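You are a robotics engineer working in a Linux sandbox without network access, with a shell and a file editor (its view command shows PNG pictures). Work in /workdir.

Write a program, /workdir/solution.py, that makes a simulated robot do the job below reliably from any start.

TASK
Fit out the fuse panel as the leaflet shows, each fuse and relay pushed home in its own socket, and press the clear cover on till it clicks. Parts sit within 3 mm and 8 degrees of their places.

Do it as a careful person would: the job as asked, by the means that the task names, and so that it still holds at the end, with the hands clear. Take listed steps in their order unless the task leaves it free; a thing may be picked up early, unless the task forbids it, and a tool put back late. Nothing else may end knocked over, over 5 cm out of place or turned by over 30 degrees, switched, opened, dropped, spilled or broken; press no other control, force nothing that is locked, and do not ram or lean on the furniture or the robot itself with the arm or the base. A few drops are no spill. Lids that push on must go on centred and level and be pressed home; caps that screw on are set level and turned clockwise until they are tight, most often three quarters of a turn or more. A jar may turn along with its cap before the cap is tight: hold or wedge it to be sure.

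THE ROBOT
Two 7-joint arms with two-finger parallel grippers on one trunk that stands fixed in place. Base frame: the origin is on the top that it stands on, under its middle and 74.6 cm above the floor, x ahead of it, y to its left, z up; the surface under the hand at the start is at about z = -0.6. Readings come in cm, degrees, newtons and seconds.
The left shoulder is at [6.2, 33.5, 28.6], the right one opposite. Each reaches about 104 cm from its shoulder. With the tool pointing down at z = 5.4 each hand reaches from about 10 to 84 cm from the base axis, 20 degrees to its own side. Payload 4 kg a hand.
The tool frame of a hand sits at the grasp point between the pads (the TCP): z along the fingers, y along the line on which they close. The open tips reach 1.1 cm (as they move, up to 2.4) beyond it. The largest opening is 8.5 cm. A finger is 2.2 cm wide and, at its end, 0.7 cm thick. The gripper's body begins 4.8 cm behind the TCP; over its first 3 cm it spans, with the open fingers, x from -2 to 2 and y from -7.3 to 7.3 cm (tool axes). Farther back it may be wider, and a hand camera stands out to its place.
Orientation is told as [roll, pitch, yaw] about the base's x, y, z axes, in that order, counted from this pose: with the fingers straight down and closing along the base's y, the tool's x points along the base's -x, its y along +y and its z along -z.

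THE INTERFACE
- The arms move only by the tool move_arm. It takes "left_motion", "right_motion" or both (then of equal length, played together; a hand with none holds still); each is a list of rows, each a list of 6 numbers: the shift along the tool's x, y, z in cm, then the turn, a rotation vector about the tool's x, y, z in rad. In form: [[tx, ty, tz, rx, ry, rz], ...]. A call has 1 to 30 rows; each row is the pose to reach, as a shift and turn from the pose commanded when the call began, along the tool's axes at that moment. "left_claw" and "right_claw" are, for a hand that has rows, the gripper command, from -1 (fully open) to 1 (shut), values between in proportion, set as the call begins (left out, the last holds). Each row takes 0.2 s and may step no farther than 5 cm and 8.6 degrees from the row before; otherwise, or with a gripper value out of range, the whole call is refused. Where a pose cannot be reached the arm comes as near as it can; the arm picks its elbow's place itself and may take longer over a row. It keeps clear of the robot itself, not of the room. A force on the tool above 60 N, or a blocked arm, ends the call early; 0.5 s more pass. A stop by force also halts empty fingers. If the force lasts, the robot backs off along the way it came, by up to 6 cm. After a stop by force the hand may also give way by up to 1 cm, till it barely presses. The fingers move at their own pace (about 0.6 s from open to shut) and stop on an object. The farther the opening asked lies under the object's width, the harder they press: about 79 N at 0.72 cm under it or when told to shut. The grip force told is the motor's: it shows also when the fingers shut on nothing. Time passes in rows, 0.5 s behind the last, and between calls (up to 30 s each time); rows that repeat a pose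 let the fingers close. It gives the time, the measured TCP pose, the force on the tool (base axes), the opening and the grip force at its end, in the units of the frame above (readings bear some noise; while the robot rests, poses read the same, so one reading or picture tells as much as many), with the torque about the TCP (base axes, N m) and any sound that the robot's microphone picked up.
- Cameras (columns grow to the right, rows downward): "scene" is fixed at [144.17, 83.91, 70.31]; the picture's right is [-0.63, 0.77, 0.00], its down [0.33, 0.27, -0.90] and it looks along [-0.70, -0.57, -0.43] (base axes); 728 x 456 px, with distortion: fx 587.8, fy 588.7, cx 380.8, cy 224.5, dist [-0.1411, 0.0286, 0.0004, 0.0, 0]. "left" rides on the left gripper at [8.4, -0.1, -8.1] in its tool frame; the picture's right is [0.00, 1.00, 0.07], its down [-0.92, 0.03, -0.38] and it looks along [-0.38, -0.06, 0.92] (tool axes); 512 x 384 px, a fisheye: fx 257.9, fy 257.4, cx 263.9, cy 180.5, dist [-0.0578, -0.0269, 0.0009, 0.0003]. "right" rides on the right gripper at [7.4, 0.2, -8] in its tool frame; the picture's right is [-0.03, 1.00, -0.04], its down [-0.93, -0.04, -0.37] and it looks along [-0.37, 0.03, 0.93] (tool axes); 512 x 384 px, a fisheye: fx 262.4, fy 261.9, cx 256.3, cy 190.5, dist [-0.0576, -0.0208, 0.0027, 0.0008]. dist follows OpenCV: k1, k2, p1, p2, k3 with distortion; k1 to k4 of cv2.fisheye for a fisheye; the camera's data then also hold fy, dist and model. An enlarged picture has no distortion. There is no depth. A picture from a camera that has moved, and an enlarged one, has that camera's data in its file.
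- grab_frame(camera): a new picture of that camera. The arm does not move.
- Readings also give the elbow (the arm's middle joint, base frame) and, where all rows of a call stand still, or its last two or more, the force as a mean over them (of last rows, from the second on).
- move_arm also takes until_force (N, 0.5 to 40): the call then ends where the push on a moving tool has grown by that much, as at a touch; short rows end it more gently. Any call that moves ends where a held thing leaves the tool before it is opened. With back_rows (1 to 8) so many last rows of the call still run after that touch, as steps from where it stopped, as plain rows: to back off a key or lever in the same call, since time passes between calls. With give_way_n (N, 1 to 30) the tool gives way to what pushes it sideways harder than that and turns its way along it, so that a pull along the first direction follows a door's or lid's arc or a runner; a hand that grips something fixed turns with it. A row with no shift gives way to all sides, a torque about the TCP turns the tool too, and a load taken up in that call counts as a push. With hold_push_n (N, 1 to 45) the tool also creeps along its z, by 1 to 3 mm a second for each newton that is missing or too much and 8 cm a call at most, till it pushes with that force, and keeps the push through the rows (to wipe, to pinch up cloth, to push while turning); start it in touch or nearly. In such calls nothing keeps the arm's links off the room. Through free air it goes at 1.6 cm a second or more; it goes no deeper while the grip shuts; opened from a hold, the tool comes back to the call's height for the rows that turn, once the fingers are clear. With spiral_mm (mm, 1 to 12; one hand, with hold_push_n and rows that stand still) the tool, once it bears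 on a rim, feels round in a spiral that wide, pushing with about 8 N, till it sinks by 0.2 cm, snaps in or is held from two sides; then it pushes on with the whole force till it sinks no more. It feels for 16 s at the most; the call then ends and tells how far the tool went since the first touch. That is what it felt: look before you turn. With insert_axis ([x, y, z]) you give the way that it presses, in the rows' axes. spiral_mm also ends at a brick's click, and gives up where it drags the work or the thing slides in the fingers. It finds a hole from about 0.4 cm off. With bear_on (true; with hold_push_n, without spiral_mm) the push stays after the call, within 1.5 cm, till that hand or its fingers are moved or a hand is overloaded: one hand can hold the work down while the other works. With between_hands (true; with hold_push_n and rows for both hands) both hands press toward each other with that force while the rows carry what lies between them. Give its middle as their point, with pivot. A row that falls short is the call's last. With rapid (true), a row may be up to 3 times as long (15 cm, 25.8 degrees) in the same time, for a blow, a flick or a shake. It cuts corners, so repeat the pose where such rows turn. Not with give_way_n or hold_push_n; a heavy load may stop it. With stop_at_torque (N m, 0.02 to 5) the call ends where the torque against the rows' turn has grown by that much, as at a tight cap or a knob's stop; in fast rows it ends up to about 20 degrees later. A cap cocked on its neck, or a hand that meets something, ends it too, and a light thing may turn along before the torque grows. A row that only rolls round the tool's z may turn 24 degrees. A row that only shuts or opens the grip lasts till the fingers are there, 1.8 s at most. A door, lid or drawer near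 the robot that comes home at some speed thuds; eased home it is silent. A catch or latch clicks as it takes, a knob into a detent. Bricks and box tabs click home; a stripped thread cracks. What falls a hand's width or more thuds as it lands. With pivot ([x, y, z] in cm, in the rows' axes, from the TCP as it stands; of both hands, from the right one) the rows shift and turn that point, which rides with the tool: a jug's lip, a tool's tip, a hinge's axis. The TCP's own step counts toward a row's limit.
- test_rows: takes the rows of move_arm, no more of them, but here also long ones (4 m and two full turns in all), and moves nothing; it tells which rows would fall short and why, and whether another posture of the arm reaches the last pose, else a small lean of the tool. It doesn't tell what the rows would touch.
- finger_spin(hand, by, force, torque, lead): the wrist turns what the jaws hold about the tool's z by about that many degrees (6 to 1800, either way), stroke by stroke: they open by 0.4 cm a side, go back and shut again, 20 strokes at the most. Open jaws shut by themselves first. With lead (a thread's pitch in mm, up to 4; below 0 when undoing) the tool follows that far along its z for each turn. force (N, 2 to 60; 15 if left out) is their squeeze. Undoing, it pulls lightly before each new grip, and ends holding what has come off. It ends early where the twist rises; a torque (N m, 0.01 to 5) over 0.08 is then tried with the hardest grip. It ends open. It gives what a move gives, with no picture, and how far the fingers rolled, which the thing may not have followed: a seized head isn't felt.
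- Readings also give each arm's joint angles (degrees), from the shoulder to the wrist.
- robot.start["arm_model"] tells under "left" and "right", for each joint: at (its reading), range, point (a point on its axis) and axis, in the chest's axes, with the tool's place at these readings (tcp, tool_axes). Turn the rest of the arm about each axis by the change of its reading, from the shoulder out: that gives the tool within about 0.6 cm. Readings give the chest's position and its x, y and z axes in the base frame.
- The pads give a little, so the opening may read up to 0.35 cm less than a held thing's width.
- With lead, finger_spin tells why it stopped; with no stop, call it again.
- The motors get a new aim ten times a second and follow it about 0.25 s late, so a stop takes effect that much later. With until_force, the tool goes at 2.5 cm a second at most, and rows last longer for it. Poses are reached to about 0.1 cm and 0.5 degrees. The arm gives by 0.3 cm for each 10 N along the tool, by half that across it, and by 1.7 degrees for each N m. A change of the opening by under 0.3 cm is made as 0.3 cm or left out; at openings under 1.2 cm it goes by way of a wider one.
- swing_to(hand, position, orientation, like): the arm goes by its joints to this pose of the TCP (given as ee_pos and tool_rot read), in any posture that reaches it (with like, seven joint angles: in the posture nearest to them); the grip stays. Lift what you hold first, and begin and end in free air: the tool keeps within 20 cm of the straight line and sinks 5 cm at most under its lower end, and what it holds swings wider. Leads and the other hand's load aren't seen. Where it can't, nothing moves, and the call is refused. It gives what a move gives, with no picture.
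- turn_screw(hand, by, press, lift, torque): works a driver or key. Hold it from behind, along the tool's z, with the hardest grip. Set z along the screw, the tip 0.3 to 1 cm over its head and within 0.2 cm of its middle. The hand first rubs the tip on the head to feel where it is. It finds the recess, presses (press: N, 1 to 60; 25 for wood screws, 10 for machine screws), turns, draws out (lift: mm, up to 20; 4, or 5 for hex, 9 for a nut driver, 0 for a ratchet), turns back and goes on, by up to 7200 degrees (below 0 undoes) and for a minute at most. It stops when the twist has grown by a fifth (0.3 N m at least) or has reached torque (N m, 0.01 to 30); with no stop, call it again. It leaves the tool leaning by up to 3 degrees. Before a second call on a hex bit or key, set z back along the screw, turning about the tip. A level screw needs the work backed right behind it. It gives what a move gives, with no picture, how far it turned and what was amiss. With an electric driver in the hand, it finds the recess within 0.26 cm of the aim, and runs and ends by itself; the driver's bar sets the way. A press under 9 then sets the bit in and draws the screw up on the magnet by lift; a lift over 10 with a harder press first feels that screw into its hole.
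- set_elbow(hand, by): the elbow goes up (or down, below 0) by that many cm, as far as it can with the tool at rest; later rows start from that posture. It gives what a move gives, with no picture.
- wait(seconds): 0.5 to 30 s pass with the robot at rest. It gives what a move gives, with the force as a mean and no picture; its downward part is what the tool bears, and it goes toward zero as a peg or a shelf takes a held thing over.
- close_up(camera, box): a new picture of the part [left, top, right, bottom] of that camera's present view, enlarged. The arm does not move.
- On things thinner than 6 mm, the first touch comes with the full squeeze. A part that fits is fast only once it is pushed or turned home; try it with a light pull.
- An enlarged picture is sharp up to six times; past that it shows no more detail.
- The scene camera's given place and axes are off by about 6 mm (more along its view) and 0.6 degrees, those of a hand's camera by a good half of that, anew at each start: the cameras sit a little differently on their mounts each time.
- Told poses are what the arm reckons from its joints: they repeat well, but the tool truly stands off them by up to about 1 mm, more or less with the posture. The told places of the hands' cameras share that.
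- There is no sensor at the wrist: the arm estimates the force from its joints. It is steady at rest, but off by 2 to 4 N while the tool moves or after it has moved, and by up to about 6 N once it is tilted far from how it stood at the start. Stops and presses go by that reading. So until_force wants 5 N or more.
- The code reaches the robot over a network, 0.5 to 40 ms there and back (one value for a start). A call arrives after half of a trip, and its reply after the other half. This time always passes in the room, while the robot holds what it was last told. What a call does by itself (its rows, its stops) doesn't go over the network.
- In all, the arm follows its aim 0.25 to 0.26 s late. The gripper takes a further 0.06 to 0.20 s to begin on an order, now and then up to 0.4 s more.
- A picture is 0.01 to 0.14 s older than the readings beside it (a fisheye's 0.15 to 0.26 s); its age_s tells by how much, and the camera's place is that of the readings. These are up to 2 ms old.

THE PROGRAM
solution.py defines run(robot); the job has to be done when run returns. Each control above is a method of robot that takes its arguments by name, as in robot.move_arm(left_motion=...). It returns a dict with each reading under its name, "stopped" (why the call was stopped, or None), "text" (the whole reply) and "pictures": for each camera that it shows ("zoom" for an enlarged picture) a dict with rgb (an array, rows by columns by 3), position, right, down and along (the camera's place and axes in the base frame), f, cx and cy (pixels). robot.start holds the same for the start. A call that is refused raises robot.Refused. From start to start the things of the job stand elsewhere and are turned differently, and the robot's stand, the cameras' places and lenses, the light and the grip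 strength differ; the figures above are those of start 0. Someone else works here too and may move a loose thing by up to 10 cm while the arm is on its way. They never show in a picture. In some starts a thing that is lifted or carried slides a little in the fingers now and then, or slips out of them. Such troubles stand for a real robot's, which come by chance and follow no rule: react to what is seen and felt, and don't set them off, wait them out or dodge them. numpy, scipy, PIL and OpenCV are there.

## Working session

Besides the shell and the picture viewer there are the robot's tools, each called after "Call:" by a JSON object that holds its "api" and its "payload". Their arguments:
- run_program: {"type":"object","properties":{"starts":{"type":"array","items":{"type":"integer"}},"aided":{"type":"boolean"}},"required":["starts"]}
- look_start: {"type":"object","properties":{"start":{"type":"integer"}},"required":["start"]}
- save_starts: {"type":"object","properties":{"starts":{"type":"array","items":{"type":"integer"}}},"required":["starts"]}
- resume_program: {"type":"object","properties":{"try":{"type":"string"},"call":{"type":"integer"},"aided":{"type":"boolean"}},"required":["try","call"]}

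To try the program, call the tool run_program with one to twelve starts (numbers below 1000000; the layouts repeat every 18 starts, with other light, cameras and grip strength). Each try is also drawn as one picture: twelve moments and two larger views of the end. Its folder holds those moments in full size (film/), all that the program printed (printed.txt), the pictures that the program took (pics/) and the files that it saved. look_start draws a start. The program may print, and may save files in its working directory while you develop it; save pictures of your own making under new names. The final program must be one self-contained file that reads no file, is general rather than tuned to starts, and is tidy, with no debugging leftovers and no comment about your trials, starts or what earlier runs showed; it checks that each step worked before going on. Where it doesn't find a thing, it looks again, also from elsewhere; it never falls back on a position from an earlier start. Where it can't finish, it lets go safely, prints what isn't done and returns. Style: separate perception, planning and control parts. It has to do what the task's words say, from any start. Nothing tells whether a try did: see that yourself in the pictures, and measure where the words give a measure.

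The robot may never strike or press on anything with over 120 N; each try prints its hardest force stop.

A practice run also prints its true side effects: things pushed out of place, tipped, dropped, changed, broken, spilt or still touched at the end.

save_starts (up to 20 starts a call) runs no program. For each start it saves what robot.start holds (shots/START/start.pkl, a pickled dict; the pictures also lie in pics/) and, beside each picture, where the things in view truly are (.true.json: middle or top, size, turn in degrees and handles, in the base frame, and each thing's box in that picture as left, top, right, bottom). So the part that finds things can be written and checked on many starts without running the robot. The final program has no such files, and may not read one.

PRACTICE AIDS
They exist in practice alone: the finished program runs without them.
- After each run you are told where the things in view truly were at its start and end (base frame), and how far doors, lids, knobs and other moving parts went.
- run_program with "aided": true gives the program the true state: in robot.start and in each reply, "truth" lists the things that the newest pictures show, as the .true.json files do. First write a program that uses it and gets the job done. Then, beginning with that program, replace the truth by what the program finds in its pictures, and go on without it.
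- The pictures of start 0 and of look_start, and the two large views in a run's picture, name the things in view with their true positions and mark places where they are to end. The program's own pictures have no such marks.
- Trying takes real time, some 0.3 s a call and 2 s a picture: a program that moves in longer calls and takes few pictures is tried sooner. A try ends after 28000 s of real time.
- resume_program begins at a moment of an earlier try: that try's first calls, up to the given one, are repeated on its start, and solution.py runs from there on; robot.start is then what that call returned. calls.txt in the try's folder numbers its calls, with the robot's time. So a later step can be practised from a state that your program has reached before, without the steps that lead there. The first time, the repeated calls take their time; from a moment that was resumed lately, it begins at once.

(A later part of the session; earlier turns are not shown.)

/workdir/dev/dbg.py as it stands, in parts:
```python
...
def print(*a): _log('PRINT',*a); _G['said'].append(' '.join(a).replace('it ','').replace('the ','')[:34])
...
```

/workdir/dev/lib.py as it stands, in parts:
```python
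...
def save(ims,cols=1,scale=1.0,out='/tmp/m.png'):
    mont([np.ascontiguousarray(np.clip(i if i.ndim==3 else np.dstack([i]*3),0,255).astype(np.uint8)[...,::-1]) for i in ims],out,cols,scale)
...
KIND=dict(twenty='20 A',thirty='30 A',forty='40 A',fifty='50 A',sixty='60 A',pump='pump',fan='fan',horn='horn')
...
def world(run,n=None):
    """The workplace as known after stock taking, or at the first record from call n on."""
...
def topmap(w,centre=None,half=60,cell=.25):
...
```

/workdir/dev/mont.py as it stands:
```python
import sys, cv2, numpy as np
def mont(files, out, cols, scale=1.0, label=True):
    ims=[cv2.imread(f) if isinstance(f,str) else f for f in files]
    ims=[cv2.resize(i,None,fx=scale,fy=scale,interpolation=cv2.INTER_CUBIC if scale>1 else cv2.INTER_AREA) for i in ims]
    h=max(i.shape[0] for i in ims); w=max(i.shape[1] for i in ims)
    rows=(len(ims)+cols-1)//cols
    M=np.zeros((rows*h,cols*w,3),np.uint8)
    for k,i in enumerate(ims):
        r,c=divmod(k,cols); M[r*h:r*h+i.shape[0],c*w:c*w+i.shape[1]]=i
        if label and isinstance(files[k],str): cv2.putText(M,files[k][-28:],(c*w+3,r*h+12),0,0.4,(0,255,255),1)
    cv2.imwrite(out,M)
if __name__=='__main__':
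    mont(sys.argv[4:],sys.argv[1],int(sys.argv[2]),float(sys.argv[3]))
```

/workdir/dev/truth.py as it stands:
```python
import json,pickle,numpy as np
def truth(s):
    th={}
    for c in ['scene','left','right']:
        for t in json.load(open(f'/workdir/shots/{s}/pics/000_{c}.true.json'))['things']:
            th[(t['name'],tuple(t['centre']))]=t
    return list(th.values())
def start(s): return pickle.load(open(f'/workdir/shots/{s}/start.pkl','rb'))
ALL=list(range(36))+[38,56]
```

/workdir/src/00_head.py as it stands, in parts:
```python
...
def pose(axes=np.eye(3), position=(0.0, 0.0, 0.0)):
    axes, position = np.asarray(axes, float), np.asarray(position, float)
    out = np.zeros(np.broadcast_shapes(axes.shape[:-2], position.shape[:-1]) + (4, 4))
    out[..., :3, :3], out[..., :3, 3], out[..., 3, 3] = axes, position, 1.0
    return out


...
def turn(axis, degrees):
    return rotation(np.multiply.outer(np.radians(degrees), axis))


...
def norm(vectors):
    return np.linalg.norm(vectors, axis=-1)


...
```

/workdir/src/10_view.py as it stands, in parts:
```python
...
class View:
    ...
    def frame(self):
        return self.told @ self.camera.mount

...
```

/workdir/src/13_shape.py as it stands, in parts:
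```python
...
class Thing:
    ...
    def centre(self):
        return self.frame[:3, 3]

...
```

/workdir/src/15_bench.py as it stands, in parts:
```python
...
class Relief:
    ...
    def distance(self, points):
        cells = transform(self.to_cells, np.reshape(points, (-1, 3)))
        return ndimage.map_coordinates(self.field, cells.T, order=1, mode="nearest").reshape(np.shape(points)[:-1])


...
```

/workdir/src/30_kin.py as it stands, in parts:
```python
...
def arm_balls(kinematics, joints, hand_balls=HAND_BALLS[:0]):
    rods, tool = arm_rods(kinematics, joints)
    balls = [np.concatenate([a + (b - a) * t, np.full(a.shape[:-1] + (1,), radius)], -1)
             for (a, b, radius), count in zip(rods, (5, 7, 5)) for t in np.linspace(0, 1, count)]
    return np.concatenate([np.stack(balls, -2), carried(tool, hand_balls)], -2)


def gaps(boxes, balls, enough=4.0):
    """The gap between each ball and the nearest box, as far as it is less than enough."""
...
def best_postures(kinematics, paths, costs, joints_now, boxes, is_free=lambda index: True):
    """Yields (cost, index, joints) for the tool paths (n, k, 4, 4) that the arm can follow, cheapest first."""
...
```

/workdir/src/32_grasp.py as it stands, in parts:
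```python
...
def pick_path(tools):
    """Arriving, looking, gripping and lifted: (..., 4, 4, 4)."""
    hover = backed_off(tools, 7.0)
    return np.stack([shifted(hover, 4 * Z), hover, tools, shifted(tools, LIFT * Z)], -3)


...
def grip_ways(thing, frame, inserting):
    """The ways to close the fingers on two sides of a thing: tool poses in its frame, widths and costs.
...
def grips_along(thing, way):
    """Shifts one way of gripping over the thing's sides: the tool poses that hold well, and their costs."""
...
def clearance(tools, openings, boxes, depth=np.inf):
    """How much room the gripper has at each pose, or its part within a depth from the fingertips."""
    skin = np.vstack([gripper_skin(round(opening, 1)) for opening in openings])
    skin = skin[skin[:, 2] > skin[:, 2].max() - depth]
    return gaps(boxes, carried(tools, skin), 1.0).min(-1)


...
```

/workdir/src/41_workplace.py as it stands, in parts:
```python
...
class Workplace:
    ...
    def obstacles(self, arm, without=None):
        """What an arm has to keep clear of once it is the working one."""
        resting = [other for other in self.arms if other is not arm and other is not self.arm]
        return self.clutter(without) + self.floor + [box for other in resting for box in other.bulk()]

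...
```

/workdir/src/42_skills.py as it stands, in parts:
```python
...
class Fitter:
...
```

```bash
cd /workdir && cat dev/build.sh dev/rec.py dev/dbg.py dev/awk.py dev/lib.py dev/t37.py dev/notes.sh dev/lg.sh dev/why.sh dev/ed.py
```

```text
#!/bin/bash
# build.sh [dev files...]
cd /workdir
python - "$@" <<'P'
import glob,sys
parts=[open(f).read().strip('\n') for f in sorted(glob.glob('src/*.py'))+['dev/'+f for f in sys.argv[1:]]]
open('solution.py','w').write('\n\n\n'.join(parts)+'\n')
P
python -c "import ast;ast.parse(open('solution.py').read())" && wc -l solution.py

import pickle, zlib
class Recorder:
    def __init__(self, robot):
        self.r=robot; self.start=robot.start; self.Refused=robot.Refused; self.n=0; self.log=open('log.txt','w'); self.truth=robot.start.get('truth'); self.time=0; self.refusals=0
    def __getattr__(self,name):
        def call(**kw):
            if self.time>LIMIT: raise TimeoutError
            try: rep=getattr(self.r,name)(**kw)
            except self.Refused as e:
                self.log.write(f'REFUSED {name} {e} { {k:(v if isinstance(v,str) else np.round(v,1).tolist()) for k,v in kw.items() if not k.endswith("motion")} }\n'); self.refusals+=1; raise
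            self.n+=1; self.time=rep.get('time',self.time); self.last=rep
            if rep.get('truth'): self.truth=rep['truth']
            side=kw.get('hand') or ('left' if 'left_motion' in kw else 'right' if 'right_motion' in kw else None)
            if side:
                extra=[l for l in rep['text'].split('\n') if not l.startswith(('left_','right_','chest','time','left joints','right joints'))]
                opt={k:(np.round(v,2).tolist() if not isinstance(v,str) else v) for k,v in kw.items() if not k.endswith('motion') and k not in('hand','orientation','insert_axis')}
                self.log.write(f"{self.n} t={self.time} {name} {side} {opt} -> {rep[side+'_ee_pos']} {rep[side+'_tool_rot']} F{rep[side+'_force']} op {rep[side+'_opening']} {rep[side+'_finger_force']} q{np.round(rep[side+'_joint angles']).astype(int).tolist()} {extra}\n"); self.log.flush()
            return rep
        return call
def pack(v):
    d=dict(v.__dict__); d['rgb']=cv2.imencode('.jpg',v.rgb,[cv2.IMWRITE_JPEG_QUALITY,97,cv2.IMWRITE_JPEG_SAMPLING_FACTOR,cv2.IMWRITE_JPEG_SAMPLING_FACTOR_444])[1]; d['camera']=(v.camera.mount,dict(v.camera.palette.__dict__)); return d
_run=run; _G={'said':[]}; LIMIT=2600
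def _log(*a):
    r=_G['r']; r.log.write('## '+' '.join(str(x) for x in a)+'\n'); r.log.flush()
def _true(thing,F):
    T=_G['r'].truth
    if not T or thing.kind=='cover': return ''
    c=transform(F,[[0,0,-thing.stroke/2]])[0]; t=min(T,key=lambda t:norm(c-t['centre']))
    return f"vs {t['name'].split()[0]} d{((t['centre']-c)@F[:3,:3]).round(2)} tilt {np.degrees(np.arccos(np.clip(F[2,2],-1,1))):.0f}/{t['tilt']}"
def _keep(tag,**d):
    d['views']=[pack(v) for v in d['views']]; p=_G['p'].panel; d['panel']=(p.centre,p.yaw,p.scale); d['truth']=_G['r'].truth
    d['known']=[(t.kind,t.hue,t.frame,t in _G['p'].loose) for t in (*_G['p'].loose,*_G['p'].placed.values())]; d['joints']=[(a.side,a.joints) for a in _G['p'].arms]
    if 'thing' in d: d['thing']=(d['thing'].kind,d['thing'].hue,d['thing'].frame)
    pickle.dump(d,open(f"v{_G['r'].n:04d}_{tag}.pkl",'wb'))
def _wrap(cls,name,after):
    f=getattr(cls,name)
    def g(self,*a,**k):
        r=f(self,*a,**k); after(self,r,*a); return r
    setattr(cls,name,g)
def _spy(name):
    f=globals()[name]
    def g(*a,**k):
        r=f(*a,**k); _G['fit']=(r,a); return r
    globals()[name]=g
_spy('best_fit'); _spy('fit_in_hand')
def _noting(name,tag):
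    f=getattr(Fitter,name)
    def g(self,*a):
        thing=a[0] if tag=='look' else self.held; ref=thing.frame if tag=='look' else self.arm.tool@inverse(self.grip); _G['fit']=None
        try: return f(self,*a)
        finally:
            if _G['fit']:
                (q,F),args=_G['fit']; F=min(both_ways_round(F),key=lambda w:difference(w,ref)[1]); D=inverse(ref)@F
                _log(tag,thing.kind,f'q{q:.2f} dtip{(transform(D,[thing.tip*Z])[0]-thing.tip*Z).round(2)} rot{np.degrees(rotation_vector(D[:3,:3])).round(1)}',_true(thing,F))
                _keep(tag,thing=thing,views=args[0],F=F,ref=ref,tool=self.arm.tool)
    setattr(Fitter,name,g)
_noting('_look_again','look'); _noting('_check_grip','hand')
_wrap(Workplace,'__init__',lambda s,r,*a:_G.update(p=s))
_wrap(Workplace,'inspect',lambda s,r,t,*a:(_log('inspect',t.kind,f'q{t.quality:.2f}',len(r),t.centre.round(1),_true(t,t.frame),round(t.horn_evidence,2)),_keep('inspect',thing=t,views=r,F=t.frame)))
_ft=find_things
def find_things(views,kinds,panel,solids,on_panel=False,region=None):
    r=_ft(views,kinds,panel,solids,on_panel,region)
    if not on_panel: _keep('survey',views=views,kinds=kinds,region=region and region.frame[:3,3])
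    if len(kinds)==1: _log('found',[(t.centre.round(1).tolist(),round(float(t.quality),2)) for t in r])
    return r
def _stock(s,r):
    _log('stock',len(s.loose),s.panel.centre.round(2),round(np.degrees(s.panel.yaw),2),round(s.panel.scale,3),round(s.panel.bench,2),' '.join(s.labels).replace(' A',''))
    p=s.panel; pickle.dump(dict(panel=(p.centre,p.yaw,p.scale),labels=s.labels,racks=[(b.frame,b.half) for b in s.fixtures[len(p.boxes()):-1]],loose=[(t.kind,t.hue,t.frame,t.quality) for t in s.loose]),open('stock.pkl','wb'))
    if len(s.loose)!=17: _G['said'].append(f'STOCK {len(s.loose)}')
_wrap(Workplace,'take_stock',_stock)
_wrap(Fitter,'_push',lambda s,r,i,f:_log('push',i,s.held.kind,f,transform(inverse(s.place.panel.socket(i))@s.arm.tool@inverse(s.grip),[s.held.tip*Z])[0].round(2),round(s.held.stroke,2),s.arm.heard))
_wrap(Fitter,'plan',lambda s,r,t,*k:_log('plan',t.kind,t.centre.round(1),r[0].arm.side,'insert' if r[1] else 'relocate','xyz'[abs(r[0].grip[:3,1]).argmax()],f'tilt {np.degrees(np.arccos(min(1,-(t.frame@r[0].grip)[2,2]))):.0f} skew {difference(r[0].skew,np.eye(4))[1]:.0f} cost {r[0].cost:.0f}'))
_print=print
def print(*a): _log('PRINT',*a); _G['said'].append(' '.join(a).replace('it ','').replace('the ','')[:34])
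def run(robot):
    import time,traceback; np.set_printoptions(suppress=True)
    _G['r']=r=Recorder(robot)
    try: _run(r)
    except TimeoutError: print('TIMEOUT')
    except Exception: _print(traceback.format_exc()[-600:])
    _print(f'sim {r.time:.0f} cpu {time.process_time():.0f} refused {r.refusals}','; '.join(f'{k} x{v}' for k,v in collections.Counter(_G['said']).items())[:420])
LIMIT=1000
def _run(robot):
    place = Workplace(robot); fitter = Fitter(place); place.take_stock()
    odd=[t for t in place.loose if not place.lies_squarely(t)]
    odd+=sorted([t for t in place.loose if t not in odd and t.kind!='cover'],key=lambda t:min(b.distance(t.centre) for b in place.clutter(place.arm,t)))[:4-len(odd)]
    used=[]
    for t in odd:
        if t in place.loose: place.loose.remove(t); place.loose.insert(0,t)
        i=next(i for i,k in enumerate(place.labels) if k==t.kind and i not in used); used.append(i)
        if not fitter.fit(i): print('FAILED',t.kind)
    print('cover',str(fitter.fit(16))); place.park(place.arm)
import glob as _g, sys, pickle, json, time, os
sys.path.insert(0,'/workdir/dev')
for _f in sorted(_g.glob('/workdir/src/*.py')): exec(compile(open(_f).read(),_f,'exec'))
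from truth import truth, start, ALL
from mont import mont
np.set_printoptions(precision=3,suppress=True,linewidth=200)
def load(f): return pickle.load(open(f,'rb'))
def save(ims,cols=1,scale=1.0,out='/tmp/m.png'):
    mont([np.ascontiguousarray(np.clip(i if i.ndim==3 else np.dstack([i]*3),0,255).astype(np.uint8)[...,::-1]) for i in ims],out,cols,scale)
if os.path.exists('/tmp/m.png'): os.remove('/tmp/m.png')
def unpack(d):
    v=View.__new__(View); v.__dict__.update(d); v.rgb=cv2.imdecode(d['rgb'],1); return v
def data(s):
    D=load(sorted(_g.glob(f'/workdir/runs/*_start{s}/data.pkl'))[-1]); D['views']=[(t,c,unpack(v),a) for t,c,v,a in D['views']]; return D
SETS=[18,1,20,3,4,5,6,7,8,27,10,15,16]
def caldata(s):
    D=data(s); p,m=load(f'/workdir/dev/cal_{s}.pkl'); p=Panel(*p); C={c:Camera() for c in m}
    for t,c,v,a in D['views']: v.camera=C[c]; C[c].mount=m[c]; v.arms=a; v.tag=t
    for c in C: C[c].palette=Palette([x[2] for x in D['views'] if x[0]=='cal' and x[1]==c],p)
    return p,[x[2] for x in D['views']]
KIND=dict(twenty='20 A',thirty='30 A',forty='40 A',fifty='50 A',sixty='60 A',pump='pump',fan='fan',horn='horn')
def kind_of(t): return KIND[t['name'].split()[0]]
def draw(v,shape,F,c=None,r=3.5,n=160):
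    c=F[:3,3] if c is None else c
    P=Patch(v,c,n//2,r/(n//2)); im=P.rgb.copy(); w=shape.edge_weights(shape.edges,transform(inverse(F),[v.position]))
    for u in P.cells(transform(F,shape.edges[w>0,0])-c)+n//2: cv2.circle(im,(int(u[0]+.5),int(u[1]+.5)),0,(255,0,255),1)
    return im
def versus(shape,F,t):
    c=transform(F,[[0,0,-shape.stroke/2]])[0]; tilt=np.degrees(np.arccos(np.clip(F[2,2],-1,1)))
    return c-t['centre'],tilt-t['tilt']
def unpack2(d):
    v=View.__new__(View); v.__dict__.update(d); v.rgb=cv2.imdecode(d['rgb'],1); v.camera=Camera(); v.camera.mount=d['camera'][0]
    v.camera.palette=Palette.__new__(Palette); v.camera.palette.__dict__.update(d['camera'][1]); return v
class Rec: pass
def recs(run,tag):
    for f in sorted(_g.glob(f'/workdir/runs/{run}/v*_{tag}.pkl')):
        r=Rec(); r.__dict__.update(load(f)); r.n=int(os.path.basename(f)[1:5]); r.run=f.split('/')[-2]; r.views=[unpack2(v) for v in r.views]; r.panel=Panel(*r.panel)
        if hasattr(r,'thing'):
            k,h,F=r.thing; r.thing=Cover(r.panel.scale) if k=='cover' else Part(k,r.panel.scale,h); r.thing.frame=F
        yield r
def rec(run,tag,n): return next(r for r in recs(run,tag) if r.n>=n)
def text(im,t): cv2.putText(im,str(t),(2,11),0,.38,(255,255,0),1); return im
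class FakeRobot:
    def __init__(s,n): s.start=start(n)
def mk(k,h,F,scale):
    t=Cover(scale) if k=='cover' else Part(k,scale,h); t.frame=F; t.quality=.7; return t
def world(run,n=None):
    """The workplace as known after stock taking, or at the first record from call n on."""
    s=int(run.split('start')[1]); w=Workplace(FakeRobot(s if s in ALL else s%18)); S=load(f'/workdir/runs/{run}/stock.pkl'); r=rec(run,'survey',0); w.views=r.views
    p=w.panel=Panel(*S['panel']); w.labels=S['labels']; w.loose=[mk(k,h,F,p.scale) for k,h,F,q in S['loose']]
    w.floor=[Box.between(np.eye(4),(-200,-200,-20),(200,200,p.bench+.05))]; w._map_fixtures(r.views,w.loose)
    if n:
        r=rec(run,'*',n); w.loose=[mk(k,h,F,p.scale) for k,h,F,l in r.known if l]
        w.placed={min(range(17),key=lambda i:norm(p.socket(i)[:2,3]-F[:2,3])):mk(k,h,F,p.scale) for k,h,F,l in r.known if not l}
    A={a.side:a for a in w.arms}; w.arms=[A[side] for side,j in r.joints]
    for side,j in r.joints: A[side].joints=j; A[side].tool=A[side].aim=A[side].kinematics.forward(j)[0]
    w.arm=w.arms[0]; return w
def topmap(w,centre=None,half=60,cell=.25):
    p=w.panel; c=p.centre if centre is None else centre; s=np.arange(-half,half,cell); G=sheet(pose(position=[c[0],c[1],p.bench]),s,-s); M=[]
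    for v in w.views:
        o,m=v.sample(v.rgb,G); o=o.astype(np.float32); o[~m]=np.nan; M.append(o)
    import warnings; warnings.simplefilter('ignore')
    im=np.nan_to_num(np.nanmedian(M,0))
    for h,c in ((.5,(255,0,0)),(6,(255,160,0)),(12,(255,255,0)),(23,(0,0,255))):
        m=gaps(w.fixtures+w.stand,np.concatenate([G+h*Z,0*G[...,:1]],-1))<0; im[m&~ndimage.binary_erosion(m)]=c
    return im
from lib import *
for run,c in (('015_start3',(73.4,-25.4)),('015_start15',(78.4,-31.2)),('015_start14',(86.9,-29))):
    w=world(run); t=min(w.loose,key=lambda t:norm(t.centre[:2]-c)); f=Fitter(w); print(run,t.kind,t.centre,w.arm.kinematics.upper,w.arm.kinematics.fore,w.arm.kinematics.hand)
    for arm in w.arms:
      boxes=w.obstacles(arm,t); H=f._handy_poses(t,arm); o=[]
      for sk in (-40,-28,-15,0,15,28,40):
        F=pose(turn(Z,sk)@t.frame[:3,:3],t.centre); t0=time.time()
        ways,widths,wc=grip_ways(t,F,False)
        nreach=len(list(best_postures(arm.kinematics,pick_path(F@ways),wc,None,[]))); nfree=len(list(best_postures(arm.kinematics,pick_path(F@ways),wc,None,boxes)))
        b=plan_transfer(arm,t,H,boxes,False,sk)
        o.append(f'{sk}:{nreach}/{nfree}/{b and round(b.cost)}({time.time()-t0:.0f}s)')
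      print('  ',arm.side,*o)
#!/bin/bash
# notes.sh run [from to]
awk -v a=${2:-0} -v b=${3:-99999} '/^[0-9]/{n=$1} /^##/ && n>=a && n<=b {print n,$0}' /workdir/runs/$1/log.txt | sed 's/## //; s/  */ /g; s/\[ /[/g; s/ \]/]/g' | cut -c1-${4:-125}
#!/bin/bash
# lg.sh run from to
awk -v a=$2 -v b=$3 '/^[0-9]/{n=$1} n>=a && n<=b' /workdir/runs/$1/log.txt | sed "s/move_arm/mv/; s/'position': \[[^]]*\], //; s/'like': \[[^]]*\]//; s/left_//g; s/'//g; s/{} //; s/ \[\]$//; s/, / /g" | cut -c1-${4:-260}
#!/bin/bash
# why.sh run pattern before
grep -h -B${3:-1} -E "$2" /workdir/runs/$1/log.txt | grep -v -E "^--|$2" | sed "s/move_arm/mv/; s/'position': \[[^]]*\], //; s/'like': \[[^]]*\]//; s/left_//g; s/'//g; s/{} //; s/ \[\]$//; s/, / /g; s/ q\[[^]]*\]//; s/stopped in row/row/; s/(left hand)//" | cut -c1-${4:-170}
def sub(p,*pairs):
    p='/workdir/'+p; s=open(p).read()
    for a,b in pairs:
        assert s.count(a)==1,(p,a,s.count(a))
        s=s.replace(a,b)
    open(p,'w').write(s)
def between(p,a,b,new):
    p='/workdir/'+p; s=open(p).read(); i=s.index(a); j=s.index(b,i) if b else len(s)
    open(p,'w').write(s[:i]+new+s[j:])
```

```bash
cd /workdir && ls runs | tail -30; ls runs/015_start15 | head -40; cat runs/015_start*/printed.txt | cut -c1-400
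```

```text
011_start0
011_start2
011_start9
012_start5
013_start1
013_start10
013_start15
013_start16
013_start18
013_start20
013_start27
013_start3
013_start4
013_start6
013_start7
013_start8
014_start0
014_start1
015_start0
015_start1
015_start10
015_start14
015_start15
015_start16
015_start17
015_start20
015_start3
015_start5
015_start8
015_start9
calls.txt
film
film.png
log.txt
pics
printed.txt
solution.py
stock.pkl
v0055_survey.pkl
v0065_inspect.pkl
v0075_inspect.pkl
v0082_inspect.pkl
v0088_inspect.pkl
v0094_inspect.pkl
v0098_look.pkl
v0113_inspect.pkl
v0116_look.pkl
v0121_hand.pkl
v0130_look.pkl
v0135_hand.pkl
v0139_hand.pkl
v0153_look.pkl
v0158_hand.pkl
v0161_hand.pkl
v0177_look.pkl
v0182_hand.pkl
v0190_look.pkl
v0195_hand.pkl
v0201_hand.pkl
v0251_survey.pkl
v0287_survey.pkl
v0292_look.pkl
v0301_inspect.pkl
v0305_look.pkl
v0314_inspect.pkl
v0318_look.pkl
v0327_inspect.pkl
v0331_look.pkl
v0340_inspect.pkl
v0344_look.pkl
sim 628 cpu 76 refused 0 cover: fingers did not close on it x12; cover False x1
sim 778 cpu 121 refused 0 horn: is no longer where was seen x1; cover: fingers did not close on it x12; cover False x1
sim 1018 cpu 141 refused 6 20 A: fingers did not close on it x1; 20 A: is no longer where was seen x1; 40 A: fingers did not close on it x1; TIMEOUT x1
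sim 714 cpu 74 refused 3 cover: fingers did not close on it x12; cover False x1
sim 766 cpu 287 refused 2 STOCK 16 x1; 30 A: fingers did not close on it x1; fan: fingers cannot get at it x12; FAILED fan x1; cover: is nowhere to be seen x1; cover: fingers did not close on it x11; cover False x1
sim 744 cpu 72 refused 5 cover: fingers did not close on it x12; cover False x1
sim 559 cpu 88 refused 3 horn: does not stand in its socket x1; cover True x1
sim 782 cpu 94 refused 3 50 A: fingers did not close on it x1; 50 A: is no longer where was seen x1; horn: fingers did not close on it x2; pump: cannot be brought there as i x4; cover True x1
sim 607 cpu 817 refused 3 fan: fingers cannot get at it x12; FAILED fan x1; cover: fingers did not close on it x12; cover False x1
sim 1003 cpu 132 refused 6 60 A: has slipped out of fingers x1; Not laid down: has slipped out of  x2; 60 A: fingers did not close on it x1; 20 A: a swing was refused: found n x1; cover: fingers did not close on it x11; TIMEOUT x1
sim 753 cpu 80 refused 6 cover: fingers did not close on it x12; cover False x1
sim 837 cpu 116 refused 1 50 A: its socket is out of reach x10; FAILED 50 A x1; 20 A: its socket is out of reach x11; FAILED 20 A x1; 30 A: fingers did not close on it x1; 30 A: is no longer where was seen x1; 30 A: lies a little differently x1; 30 A: its socket is out of reach x6; FAILED 30 A x1; cover: fingers did not close on it x12; cover False x1
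```

```bash
cd /workdir && cat > dev/t38.py <<'E'
from lib import *
w=world('015_start15'); im=topmap(w,half=60,cell=.15)
print(w.panel.centre,np.degrees(w.panel.yaw))
for t in w.loose: print(t.kind,t.centre.round(1),end='; ')
save([im])
E
cd dev && python t38.py
```

```text
[50.844 -1.717  2.495] 176.87186732309422
30 A [15.1  3.1 -0.4]; 40 A [48.  14.3 -0.4]; fan [ 78.4 -30.6   0.3]; 40 A [ 25.9 -11.4  -0.4]; 60 A [48.4 21.7 -0.4]; 30 A [ 39.7 -16.   -0.4]; 50 A [25.1 13.6 -0.4]; 20 A [ 16.6 -17.   -0.4]; 20 A [54.4 10.  -0.4]; 60 A [ 32.2 -14.6  -0.4]; 50 A [ 25.3 -17.1  -0.4]; 30 A [38.5 -0.4  0.2]; horn [63.4 12.4  0.3]; 20 A [33.1  5.4  2. ]; pump [ 49.1 -17.2   0.3]; fan [68.2 -7.7  0.3]; 
```

View /tmp/m.png

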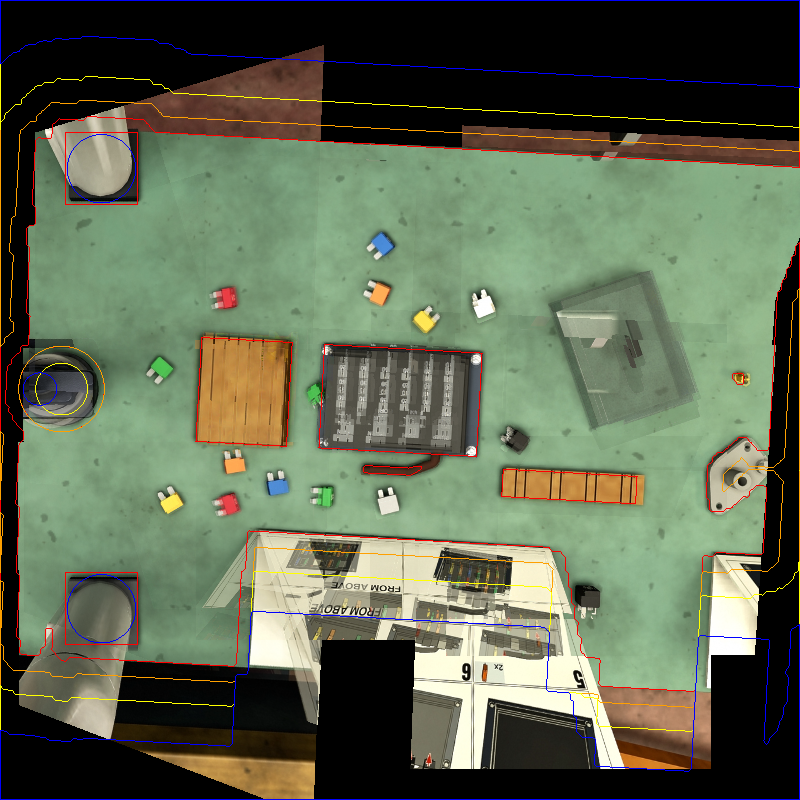

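```bash
cd /workdir && ls shots/15/pics; ls runs/015_start15/film
```

```text
000_left.json
000_left.png
000_left.true.json
000_right.json
000_right.png
000_right.true.json
000_scene.json
000_scene.png
000_scene.true.json
00_0s.png
01_35s.png
02_59s.png
03_111s.png
04_150s.png
05_189s.png
06_249s.png
07_317s.png
08_424s.png
09_524s.png
10_649s.png
11_766s.png
```

```bash
cd /workdir && python -c "
from PIL import Image
im=Image.open('shots/15/pics/000_scene.png'); im.resize((1456,912),Image.LANCZOS).save('/tmp/m.png')"
```

```text
(no output)
```

View /tmp/m.png

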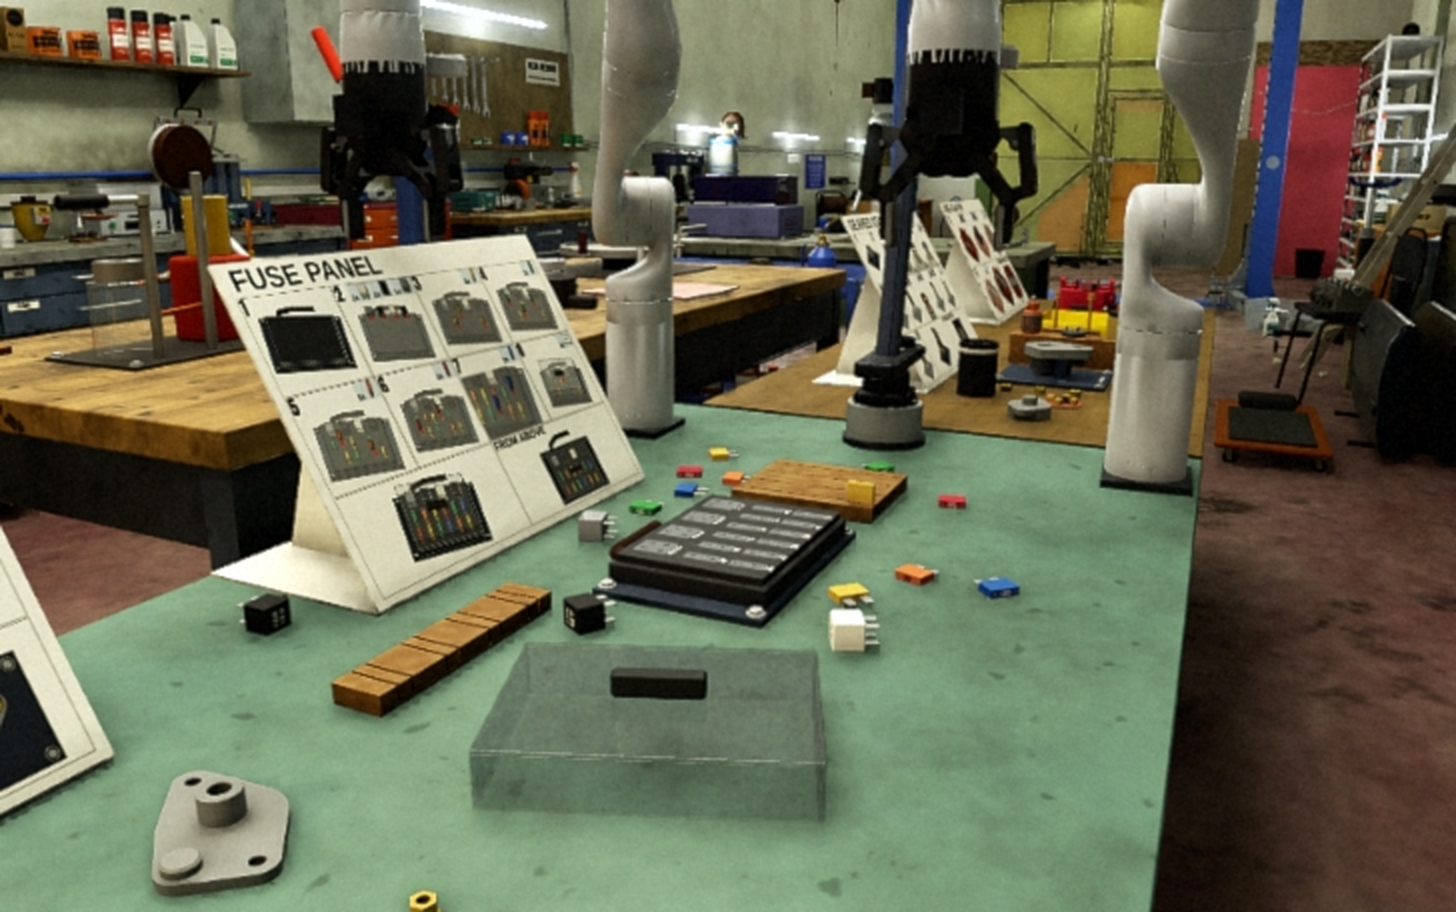

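```bash
cd /workdir/dev && cat truth.py && cat > t39.py <<'E'
from lib import *
for s in sorted(ALL,key=lambda s:(s%18,s)):
    T=truth(s); T=T.values() if isinstance(T,dict) else T
    o=[]
    for t in T:
        if t['name'].split()[0] not in KIND: continue
        c=np.array(t['centre']); dl=norm(c[:2]-[6.2,33.5]); dr=norm(c[:2]-[6.2,-33.5])
        if dl>82 or dl<22: o.append(f"{t['name'].split()[0]}{c.round(0)[:2]} L{dl:.0f} R{dr:.0f} t{t['tilt']}")
    print(s%18,s,len(list(T)),*o)
E
python t39.py
```

```text
import json,pickle,numpy as np
def truth(s):
    th={}
    for c in ['scene','left','right']:
        for t in json.load(open(f'/workdir/shots/{s}/pics/000_{c}.true.json'))['things']:
            th[(t['name'],tuple(t['centre']))]=t
    return list(th.values())
def start(s): return pickle.load(open(f'/workdir/shots/{s}/start.pkl','rb'))
ALL=list(range(36))+[38,56]
0 0 16 fan[ 80. -24.] L94 R75 t90
0 18 16 fan[ 80. -24.] L94 R75 t90
1 1 16 horn[12. 23.] L12 R57 t90 fan[19. 24.] L16 R59 t90
1 19 16 horn[12. 23.] L12 R57 t90 fan[19. 24.] L16 R59 t90
2 2 16 twenty[95. 48.] L90 R120 t90 thirty[90. 36.] L84 R109 t90 thirty[91. 56.] L87 R123 t90 sixty[98. 32.] L92 R113 t90 fan[21. 30.] L15 R65 t90
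2 20 16 twenty[95. 48.] L90 R120 t90 thirty[90. 36.] L83 R109 t90 thirty[91. 56.] L87 R123 t90 sixty[98. 32.] L92 R113 t90 fan[21. 30.] L15 R65 t90
2 38 16 twenty[95. 48.] L90 R120 t90 thirty[90. 36.] L84 R109 t90 thirty[91. 56.] L87 R123 t90 sixty[98. 32.] L92 R113 t90 fan[21. 30.] L15 R65 t90
2 56 16 twenty[95. 48.] L90 R120 t90 thirty[90. 36.] L84 R109 t90 thirty[91. 56.] L87 R123 t90 sixty[98. 32.] L92 R113 t90 fan[21. 30.] L15 R65 t90
3 3 16 sixty[17. 16.] L21 R50 t90 fan[ 73. -25.] L89 R68 t90 fan[ 74. -19.] L86 R69 t90
3 21 16 sixty[17. 16.] L21 R50 t90 fan[ 73. -25.] L89 R68 t90 fan[ 74. -19.] L86 R69 t90
4 4 16 sixty[87. 46.] L82 R114 t90 pump[18. 27.] L14 R62 t90
4 22 16 sixty[87. 46.] L82 R114 t90 pump[18. 27.] L14 R62 t90
5 5 16 horn[14. 18.] L17 R52 t90
5 23 16 horn[14. 18.] L17 R52 t90
6 6 16 forty[92. 60.] L90 R127 t90 fan[16. 32.] L10 R67 t90 horn[18. 24.] L15 R59 t90 fan[21. 36.] L15 R72 t90
6 24 16 forty[92. 60.] L90 R127 t90 fan[16. 32.] L10 R67 t90 horn[18. 24.] L15 R59 t90 fan[21. 36.] L15 R72 t90
7 7 16 pump[ 76. -20.] L88 R71 t90
7 25 16 pump[ 76. -20.] L88 R71 t90
8 8 16
8 26 16
9 9 16 twenty[16. 27.] L12 R61 t90
9 27 16 twenty[16. 27.] L12 R61 t90
10 10 16 thirty[92. 27.] L86 R105 t90 forty[88. 33.] L82 R106 t90 pump[15. 23.] L13 R57 t90
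10 28 16 thirty[92. 27.] L86 R105 t90 forty[88. 33.] L82 R106 t90 pump[15. 23.] L13 R57 t90
11 11 16 pump[85. -7.] L89 R83 t90
11 29 16 pump[85. -7.] L89 R83 t90
12 12 16 horn[18. 20.] L18 R55 t90
12 30 16 horn[18. 20.] L18 R55 t90
13 13 16 fan[15. 14.] L21 R48 t90
13 31 16 fan[15. 14.] L21 R48 t90
14 14 16 horn[ 87. -29.] L102 R81 t90 fan[ 80. -24.] L93 R74 t90
14 32 16 horn[ 87. -29.] L102 R81 t90 fan[ 80. -24.] L93 R74 t90
15 15 16 fan[ 78. -31.] L97 R72 t90
15 33 16 fan[ 78. -31.] L97 R72 t90
16 16 16 fan[81. -6.] L85 R79 t90
16 34 16 fan[81. -6.] L85 R79 t90
17 17 16 forty[22. 19.] L21 R55 t90 twenty[23. 25.] L19 R61 t90 horn[82.  2.] L82 R84 t90
17 35 16 forty[22. 19.] L21 R55 t90 twenty[23. 25.] L19 R61 t90 horn[82.  2.] L82 R84 t90
```

```bash
cd /workdir/dev && cat > t40.py <<'E'
from lib import *
for run,c in (('015_start15',(78.4,-31.2)),):
    w=world(run); t=min(w.loose,key=lambda t:norm(t.centre[:2]-c)); f=Fitter(w); print(t.frame)
    R=w.fixtures[-1]
    print([(y,[round(float(R.distance(np.array([78.4,y,z]))),1) for z in (2,5,10,15,20)]) for y in (-34,-30,-26,-22)])
    for arm in w.arms:
      boxes=w.obstacles(arm,t)
      for sk in (-45,-28,-15,0,15,28,45):
        F=pose(turn(Z,sk)@t.frame[:3,:3],t.centre)
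        ways,widths,wc=grip_ways(t,F,False); o=[]
        for cost,k,j in best_postures(arm.kinematics,pick_path(F@ways),wc,None,[]):
            g,c=grips_along(t,ways[k])
            if not len(g): continue
            cl=clearance(F@g,[widths[k],widths[k]+1.3],boxes)
            ag=gaps(boxes,arm_balls(arm.kinematics,j)).min()
            o.append((round(float(min(cl.max(),ag-1.2)),2),'xyz'[abs(ways[k][:3,1]).argmax()],int(np.degrees(np.arccos(-(F@ways[k])[2,2]))),round(float(cl.max()),2),round(float(ag),1)))
        print(arm.side,sk,len(o),sorted(o)[::-1][:3])
E
python t40.py
```

```text
[[ -0.      0.999   0.039  78.378]
 [  0.001  -0.039   0.999 -30.612]
 [  1.      0.     -0.001   0.329]
 [  0.      0.      0.      1.   ]]
[(-34, [2.4, 4.9, 5.0, 5.0, 5.1]), (-30, [2.8, 4.8, 4.8, 5.2, 6.6]), (-26, [3.5, 4.7, 5.6, 7.3, 9.2]), (-22, [4.7, 6.1, 7.9, 10.0, 12.0])]
left -45 4 [(-0.75, 'z', 60, -0.75, 2.9), (-0.76, 'z', 55, -0.76, 2.9), (-0.77, 'z', 50, -0.77, 2.9)]
left -28 4 [(-3.05, 'z', 50, -3.05, -0.1), (-3.08, 'z', 55, -3.08, -0.4), (-3.2, 'z', 60, -3.2, -0.6)]
left -15 2 [(-5.06, 'z', 60, -5.06, -3.7), (-5.33, 'z', 65, -5.1, -4.1)]
left 0 0 []
left 15 0 []
left 28 3 [(-0.6, 'y', 65, -0.6, 2.6), (-0.6, 'y', 60, -0.6, 4.0), (-0.6, 'y', 55, -0.6, 4.0)]
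left 45 4 [(-0.6, 'y', 65, -0.6, 2.8), (-0.6, 'y', 60, -0.6, 3.3), (-0.6, 'y', 55, -0.6, 3.3)]
right -45 40 [(-0.72, 'z', 5, -0.6, 0.5), (-0.75, 'z', 60, -0.75, 2.8), (-0.76, 'z', 55, -0.76, 2.9)]
right -28 40 [(-1.14, 'z', 5, -0.66, 0.1), (-1.23, 'z', 5, -1.0, -0.0), (-1.3, 'y', 4, -1.2, -0.1)]
right -15 38 [(-1.41, 'z', 5, -0.69, -0.2), (-1.49, 'z', 5, -1.2, -0.3), (-1.86, 'y', 9, -1.2, -0.7)]
right 0 20 [(-1.62, 'z', 5, -0.34, -0.4), (-1.72, 'z', 5, -1.2, -0.5), (-2.79, 'z', 10, -0.9, -1.6)]
right 15 34 [(-0.6, 'y', 45, -0.6, 4.0), (-0.6, 'y', 40, -0.6, 4.0), (-0.6, 'y', 35, -0.6, 4.0)]
right 28 40 [(-0.6, 'y', 65, -0.6, 2.5), (-0.6, 'y', 60, -0.6, 3.9), (-0.6, 'y', 55, -0.6, 4.0)]
right 45 40 [(-0.6, 'y', 65, -0.6, 2.8), (-0.6, 'y', 60, -0.6, 3.2), (-0.6, 'y', 55, -0.6, 3.3)]
```

```bash
cd /workdir && dev/notes.sh 015_start20 60 330 | head -60; grep -h "## push" runs/015_start{0,8}/log.txt | head -12
```

```text
63 inspect pump q0.65 3 [67.5 23.3 0.6] vs horn d[-0.06 0.04 0.04] tilt 69/68 0.41
73 inspect 50 A q0.69 3 [77. 33.7 0.] vs fifty d[0.03 -0.09 0.08] tilt 107/106 0.0
79 inspect 40 A q0.82 2 [60.5 45.8 -0.5] vs forty d[-0.03 -0.08 -0.09] tilt 90/90 0.0
85 inspect pump q0.68 2 [43.5 25.4 0.3] vs pump d[0.03 -0.06 -0.01] tilt 90/90 -0.41
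85 stock 17 [62.49 31.59 2.42] 38.14 0.975 -0.91 50 20 30 60 40 20 30 40 20 50 30 60 pump fan horn fan cover
85 plan 50 A [77. 33.7 0.] left relocate y tilt 16 skew 0 cost 8
89 look 50 A q0.76 dtip[0. 0.01 0.] rot[0.1 -0.1 -0.] vs fifty d[0.03 -0.09 0.08] tilt 107/106
94 hand 50 A q0.91 dtip[-0.01 0.04 0.02] rot[0. -0. -0.] vs fifty d[0.03 -0.05 0.04] tilt 107/106
100 plan 50 A [62.7 4.5 -0.5] left insert y tilt 55 skew 0 cost 20
104 look 50 A q0.74 dtip[0. -0.12 0.02] rot[-0.1 -0. -0.] vs fifty d[-0.03 0.03 -0.05] tilt 90/90
109 PRINT 50 A: the fingers did not close on it
117 inspect 50 A q0.00 3 [63.7 6.4 -0.5] vs fifty d[-0.03 -6.7 2.15] tilt 90/90 0.0
117 PRINT 50 A: it is no longer where it was seen
125 found [([62.4, 12.7, -0.5], 0.71)]
125 found []
125 plan 50 A [62.4 12.7 -0.5] left insert y tilt 45 skew 0 cost 23
131 look 50 A q0.80 dtip[0. -0.08 -0.02] rot[0.1 -0. -0.] vs fifty d[-0.03 0.01 -0.03] tilt 90/90
136 hand 50 A q0.98 dtip[0. -0. -0.02] rot[0. -0. -0.] vs fifty d[-0.03 0. -0.03] tilt 90/90
139 hand 50 A q0.93 dtip[-0.01 0.01 -0.04] rot[0. -0.2 -0.] vs fifty d[-0.05 -0.03 0.06] tilt 0/0
142 push 0 50 A 9 [0.26 0.01 -0.78] 1.24 
150 push 0 50 A 44 [0.04 0.04 -1.31] 1.24 heard: snap
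152 plan horn [67.5 23.3 0.6] left insert y tilt 29 skew 0 cost 14
154 look horn q0.64 dtip[0. 0. -0.01] rot[0.3 0. 0.2] vs horn d[-0.06 0.05 0.05] tilt 69/68
157 PRINT horn: the fingers did not close on it
167 inspect horn q0.68 3 [67.5 23.3 0.6] vs horn d[-0.05 0.07 0.05] tilt 68/68 0.42
167 plan horn [67.5 23.3 0.6] left insert y tilt 33 skew 0 cost 13
171 look horn q0.63 dtip[0.02 0.01 -0.04] rot[0.3 -0. 0.2] vs horn d[-0.07 0.07 0.09] tilt 68/68
174 PRINT horn: the fingers did not close on it
184 inspect horn q0.67 3 [67.5 23.3 0.6] vs horn d[-0.04 0.07 0.04] tilt 68/68 0.38
184 plan horn [67.5 23.3 0.6] left insert y tilt 48 skew 0 cost 13
188 look horn q0.74 dtip[0.01 -0.01 0.01] rot[0.3 -0.2 0.2] vs horn d[-0.04 0.09 0.03] tilt 69/68
193 hand horn q0.80 dtip[-0.02 -0.02 0.04] rot[-0.1 0. -0.] vs horn d[-0.06 0.03 -0.01] tilt 69/67
197 hand horn q0.86 dtip[0. 0.01 -0.03] rot[0.1 0. 0.1] vs horn d[-0. -0.03 -0.03] tilt 0/1
200 push 14 horn 9 [-0.03 0.03 -0.5] 1.08 
207 push 14 horn 44 [0.02 -0.11 -1.19] 1.08 heard: snap
209 plan pump [43.5 25.4 0.3] left insert y tilt 45 skew 0 cost 29
213 look pump q0.68 dtip[-0.01 -0.04 0.01] rot[-0.3 0.1 0.] vs pump d[0.04 -0.03 -0.03] tilt 90/90
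218 hand pump q0.83 dtip[0.07 -0.04 -0.18] rot[-0.1 -12.5 -0.] vs pump d[0.34 -0. 0.15] tilt 103/90
218 PRINT pump: it cannot be brought there as it is held
230 inspect pump q0.69 2 [60.1 7.2 0.3] vs pump d[0.04 -0.02 -0.01] tilt 90/90 -0.41
230 plan pump [60.1 7.2 0.3] left insert y tilt 45 skew 0 cost 18
234 look pump q0.72 dtip[-0. -0. -0.01] rot[-0.6 0. -0.] vs pump d[0.04 -0.04 -0.] tilt 90/90
239 hand pump q0.85 dtip[0.02 0. -0.26] rot[0.2 -13.7 -0.] vs pump d[0.41 -0. 0.12] tilt 104/90
239 PRINT pump: it cannot be brought there as it is held
253 inspect pump q0.66 3 [59.8 7.2 0.3] vs pump d[0.04 -0.03 -0.02] tilt 90/90 -0.41
253 plan pump [59.8 7.2 0.3] left insert y tilt 45 skew 0 cost 18
257 look pump q0.69 dtip[-0. -0.04 -0.01] rot[-0.3 0. 0.] vs pump d[0.04 0. -0.01] tilt 90/90
262 hand pump q0.82 dtip[-0.02 -0.01 -0.16] rot[-0. -11.2 -0.] vs pump d[0.43 -0.03 0.05] tilt 101/90
262 PRINT pump: it cannot be brought there as it is held
273 inspect pump q0.66 2 [59.9 7.1 0.3] vs pump d[0.04 -0.03 -0.06] tilt 90/90 -0.4
273 plan pump [59.9 7.1 0.3] left insert y tilt 45 skew 0 cost 18
277 look pump q0.71 dtip[0. -0.02 0.03] rot[-0.4 -0. -0.] vs pump d[0.04 -0.02 -0.09] tilt 90/90
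282 hand pump q0.82 dtip[-0.05 -0.02 -0.18] rot[0.1 -10.9 -0.] vs pump d[0.37 -0.02 0.16] tilt 101/90
282 PRINT pump: it cannot be brought there as it is held
293 inspect pump q0.67 2 [60.2 7.2 0.3] vs pump d[0.04 -0.02 -0.02] tilt 90/90 -0.42
293 plan pump [60.2 7.2 0.3] left insert y tilt 55 skew 0 cost 16
297 look pump q0.70 dtip[-0. -0. -0.02] rot[-0.6 0. -0.] vs pump d[0.04 -0.03 -0.] tilt 90/90
302 hand pump q0.74 dtip[-0.01 -0.03 0.05] rot[-0.3 -0. 0.1] vs pump d[-0.03 0.01 -0.08] tilt 90/90
306 hand pump q0.75 dtip[0. 0.02 -0.01] rot[0. 0.2 0.1] vs pump d[-0.08 0. 0.02] tilt 0/0
309 push 12 pump 9 [-0.01 0.07 -0.51] 1.08 
## push 0 50 A 9 [-0.04  0.02 -0.69] 1.22 
## push 0 50 A 44 [-0.01  0.03 -1.22] 1.22 heard: snap
## push 14 horn 9 [-0.04  0.02 -0.51] 1.07 
## push 14 horn 44 [-0.05  0.04 -1.18] 1.07 heard: snap
## push 13 fan 9 [ 0.01  0.   -0.47] 1.07 
## push 13 fan 44 [-0.01  0.03 -1.12] 1.07 heard: snap
## push 9 50 A 9 [-0.01  0.03 -0.62] 1.22 
## push 9 50 A 44 [-0.01  0.02 -1.29] 1.22 heard: snap
## push 2 30 A 9 [-0.11 -0.01 -0.98] 1.18 
## push 2 30 A 44 [-0.03  0.13 -1.72] 1.18 heard: snap
## push 4 40 A 9 [ 0.14  0.01 -1.  ] 1.18 
## push 4 40 A 44 [-0.02  0.16 -1.73] 1.18 heard: snap
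```

```bash
cd /workdir && sed -n 1,75p src/11_panel.py
```

```text
# ======================================================================================
# Perception: the panel, which is also the target that the hand cameras are calibrated on
# ======================================================================================

# The kit's drawing sizes. The panel's frame is at the middle of its top, y towards the relays.
PANEL_HALF = (9.7, 6.9)
PANEL_HEIGHT = 3.41
LEDGE_DEPTH = 0.6
SOCKETS = np.array([(x, y, 0.0) for y in (-4.6, -0.3) for x in np.linspace(-7.5, 7.5, 6)]
                   + [(x, 4.5, 0.0) for x in np.linspace(-6.9, 6.9, 4)])
PAD_HALVES = np.array([(0.665, 1.615)] * 12 + [(1.42, 1.615)] * 4)
FIRST_LETTERS = {       # where each label begins, and its first letter in squares of 0.08 cm
    "20 A": (-0.48, "+###+. #####+ +++### ..+##+ .+##++ +##+.. ####++ #####+ ......"),
    "30 A": (-0.48, "+###+. #####+ +++### ..###+ ..###+ +++### #####+ +###+. ......"),
    "40 A": (-0.48, "..+#+. .+###+ .####+ +####+ ###### ###### +++##+ ...++. ......"),
    "50 A": (-0.48, "+###+. ###++. ###+.+ #####+ +++### ++.### #####+ +###+. ......"),
    "60 A": (-0.48, ".###+. #####+ ##++++ #####+ ###### ##+### #####+ +###+. ......"),
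    "pump": (-1.12, "+##++. #####+ ##.+## ##+### ####++ ##.... #+.... +..... ......"),
    "fan": (-0.88, "+####+ ###+++ ##+... ###+++ #####+ ##+... ##.... ++.... ......"),
    "horn": (-1.12, "+...++ #+..## ##.+## ###### ##++## #+..## #+..## +..... ......"),
}
RELAYS = ("pump", "fan", "horn")
PALE_RELAYS = ("pump", "horn")
FUSES = ("20 A", "30 A", "40 A", "50 A", "60 A")


class Panel:
    def __init__(self, position, yaw, scale):
        self.yaw, self.scale = yaw, scale
        self.frame = pose(rotation(yaw * Z), position)
        self.centre = self.frame[:3, 3]
        self.bench = self.centre[2] - PANEL_HEIGHT * scale

    def place(self, points):
        """Points of the drawing, in the base frame."""
        return np.asarray(points, float) * self.scale @ self.frame[:3, :3].T + self.centre

    def socket(self, index):
        """The frame of a socket; the index after the last one is the cover's place."""
        if index == len(SOCKETS):
            return self.frame @ pose(turn(Z, 90))
        return pose(self.frame[:3, :3], self.place(SOCKETS[index]))

    def boxes(self):
        """The block with the sockets, its ledge, base plate, bolts and cable."""
        blocks = [((0, 0), PANEL_HALF, 0), ((0, 0), (10.1, 7.3), -LEDGE_DEPTH), ((0, 0), (12.15, 8.0), -2.62)]
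        blocks += [(bolt, (0.55, 0.55), -2.05) for bolt in grid((-11.25, 11.25), (-7.05, 7.05))]
        cable = self.place([(-6, 7, -1.6), (-6, 9, -1.7), (-2, 10.8, -2.7), (4.6, 10.8, -2.75)])
        return [Box.between(self.frame, np.r_[np.subtract(middle, half), -PANEL_HEIGHT] * self.scale,
                            np.r_[np.add(middle, half), top] * self.scale) for middle, half, top in blocks
                ] + [Box.rod(a, b, 0.65 * self.scale) for a, b in zip(cable, cable[1:])]


def panel_drawing(step):
    """The panel's top from above: dark, with light pads and a label in front of each."""
    xs, ys = np.meshgrid(*[np.arange(-13, 13.001, step)] * 2)
    image = np.zeros(xs.shape, np.float32)
    for (x, y, _), (half_x, half_y) in zip(SOCKETS, PAD_HALVES):
        image[(abs(xs - x) < half_x) & (abs(ys - y) < half_y)] = 1.0
        image[(abs(xs - x) < 0.75 * half_x) & (abs(ys - y + 2.02) < 0.32)] = 0.9
    top = (abs(xs) < PANEL_HALF[0]) & (abs(ys) < PANEL_HALF[1])
    return image, top.astype(np.float32)


def match_panel(view, centre, reach, cell, yaws_deg, scales):
    """The best match of the drawing within a reach of the centre: its score and the panel."""
    steps = np.arange(-reach - 13, reach + 13, cell)
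    points = sheet(pose(position=centre), steps, steps)
    blur = 0.4 * cell * view.focal[0] / norm(view.position - centre)
    image, shown = view.sample(np.sqrt(cv2.GaussianBlur(view.grey(), (0, 0), blur)), points)
    image[~shown] = np.median(image)
    drawing, top = panel_drawing(0.1)
    drawing = cv2.GaussianBlur(drawing, (0, 0), 5 * cell)
    half = int(13 / cell)
    best = (-1.0, None)
```

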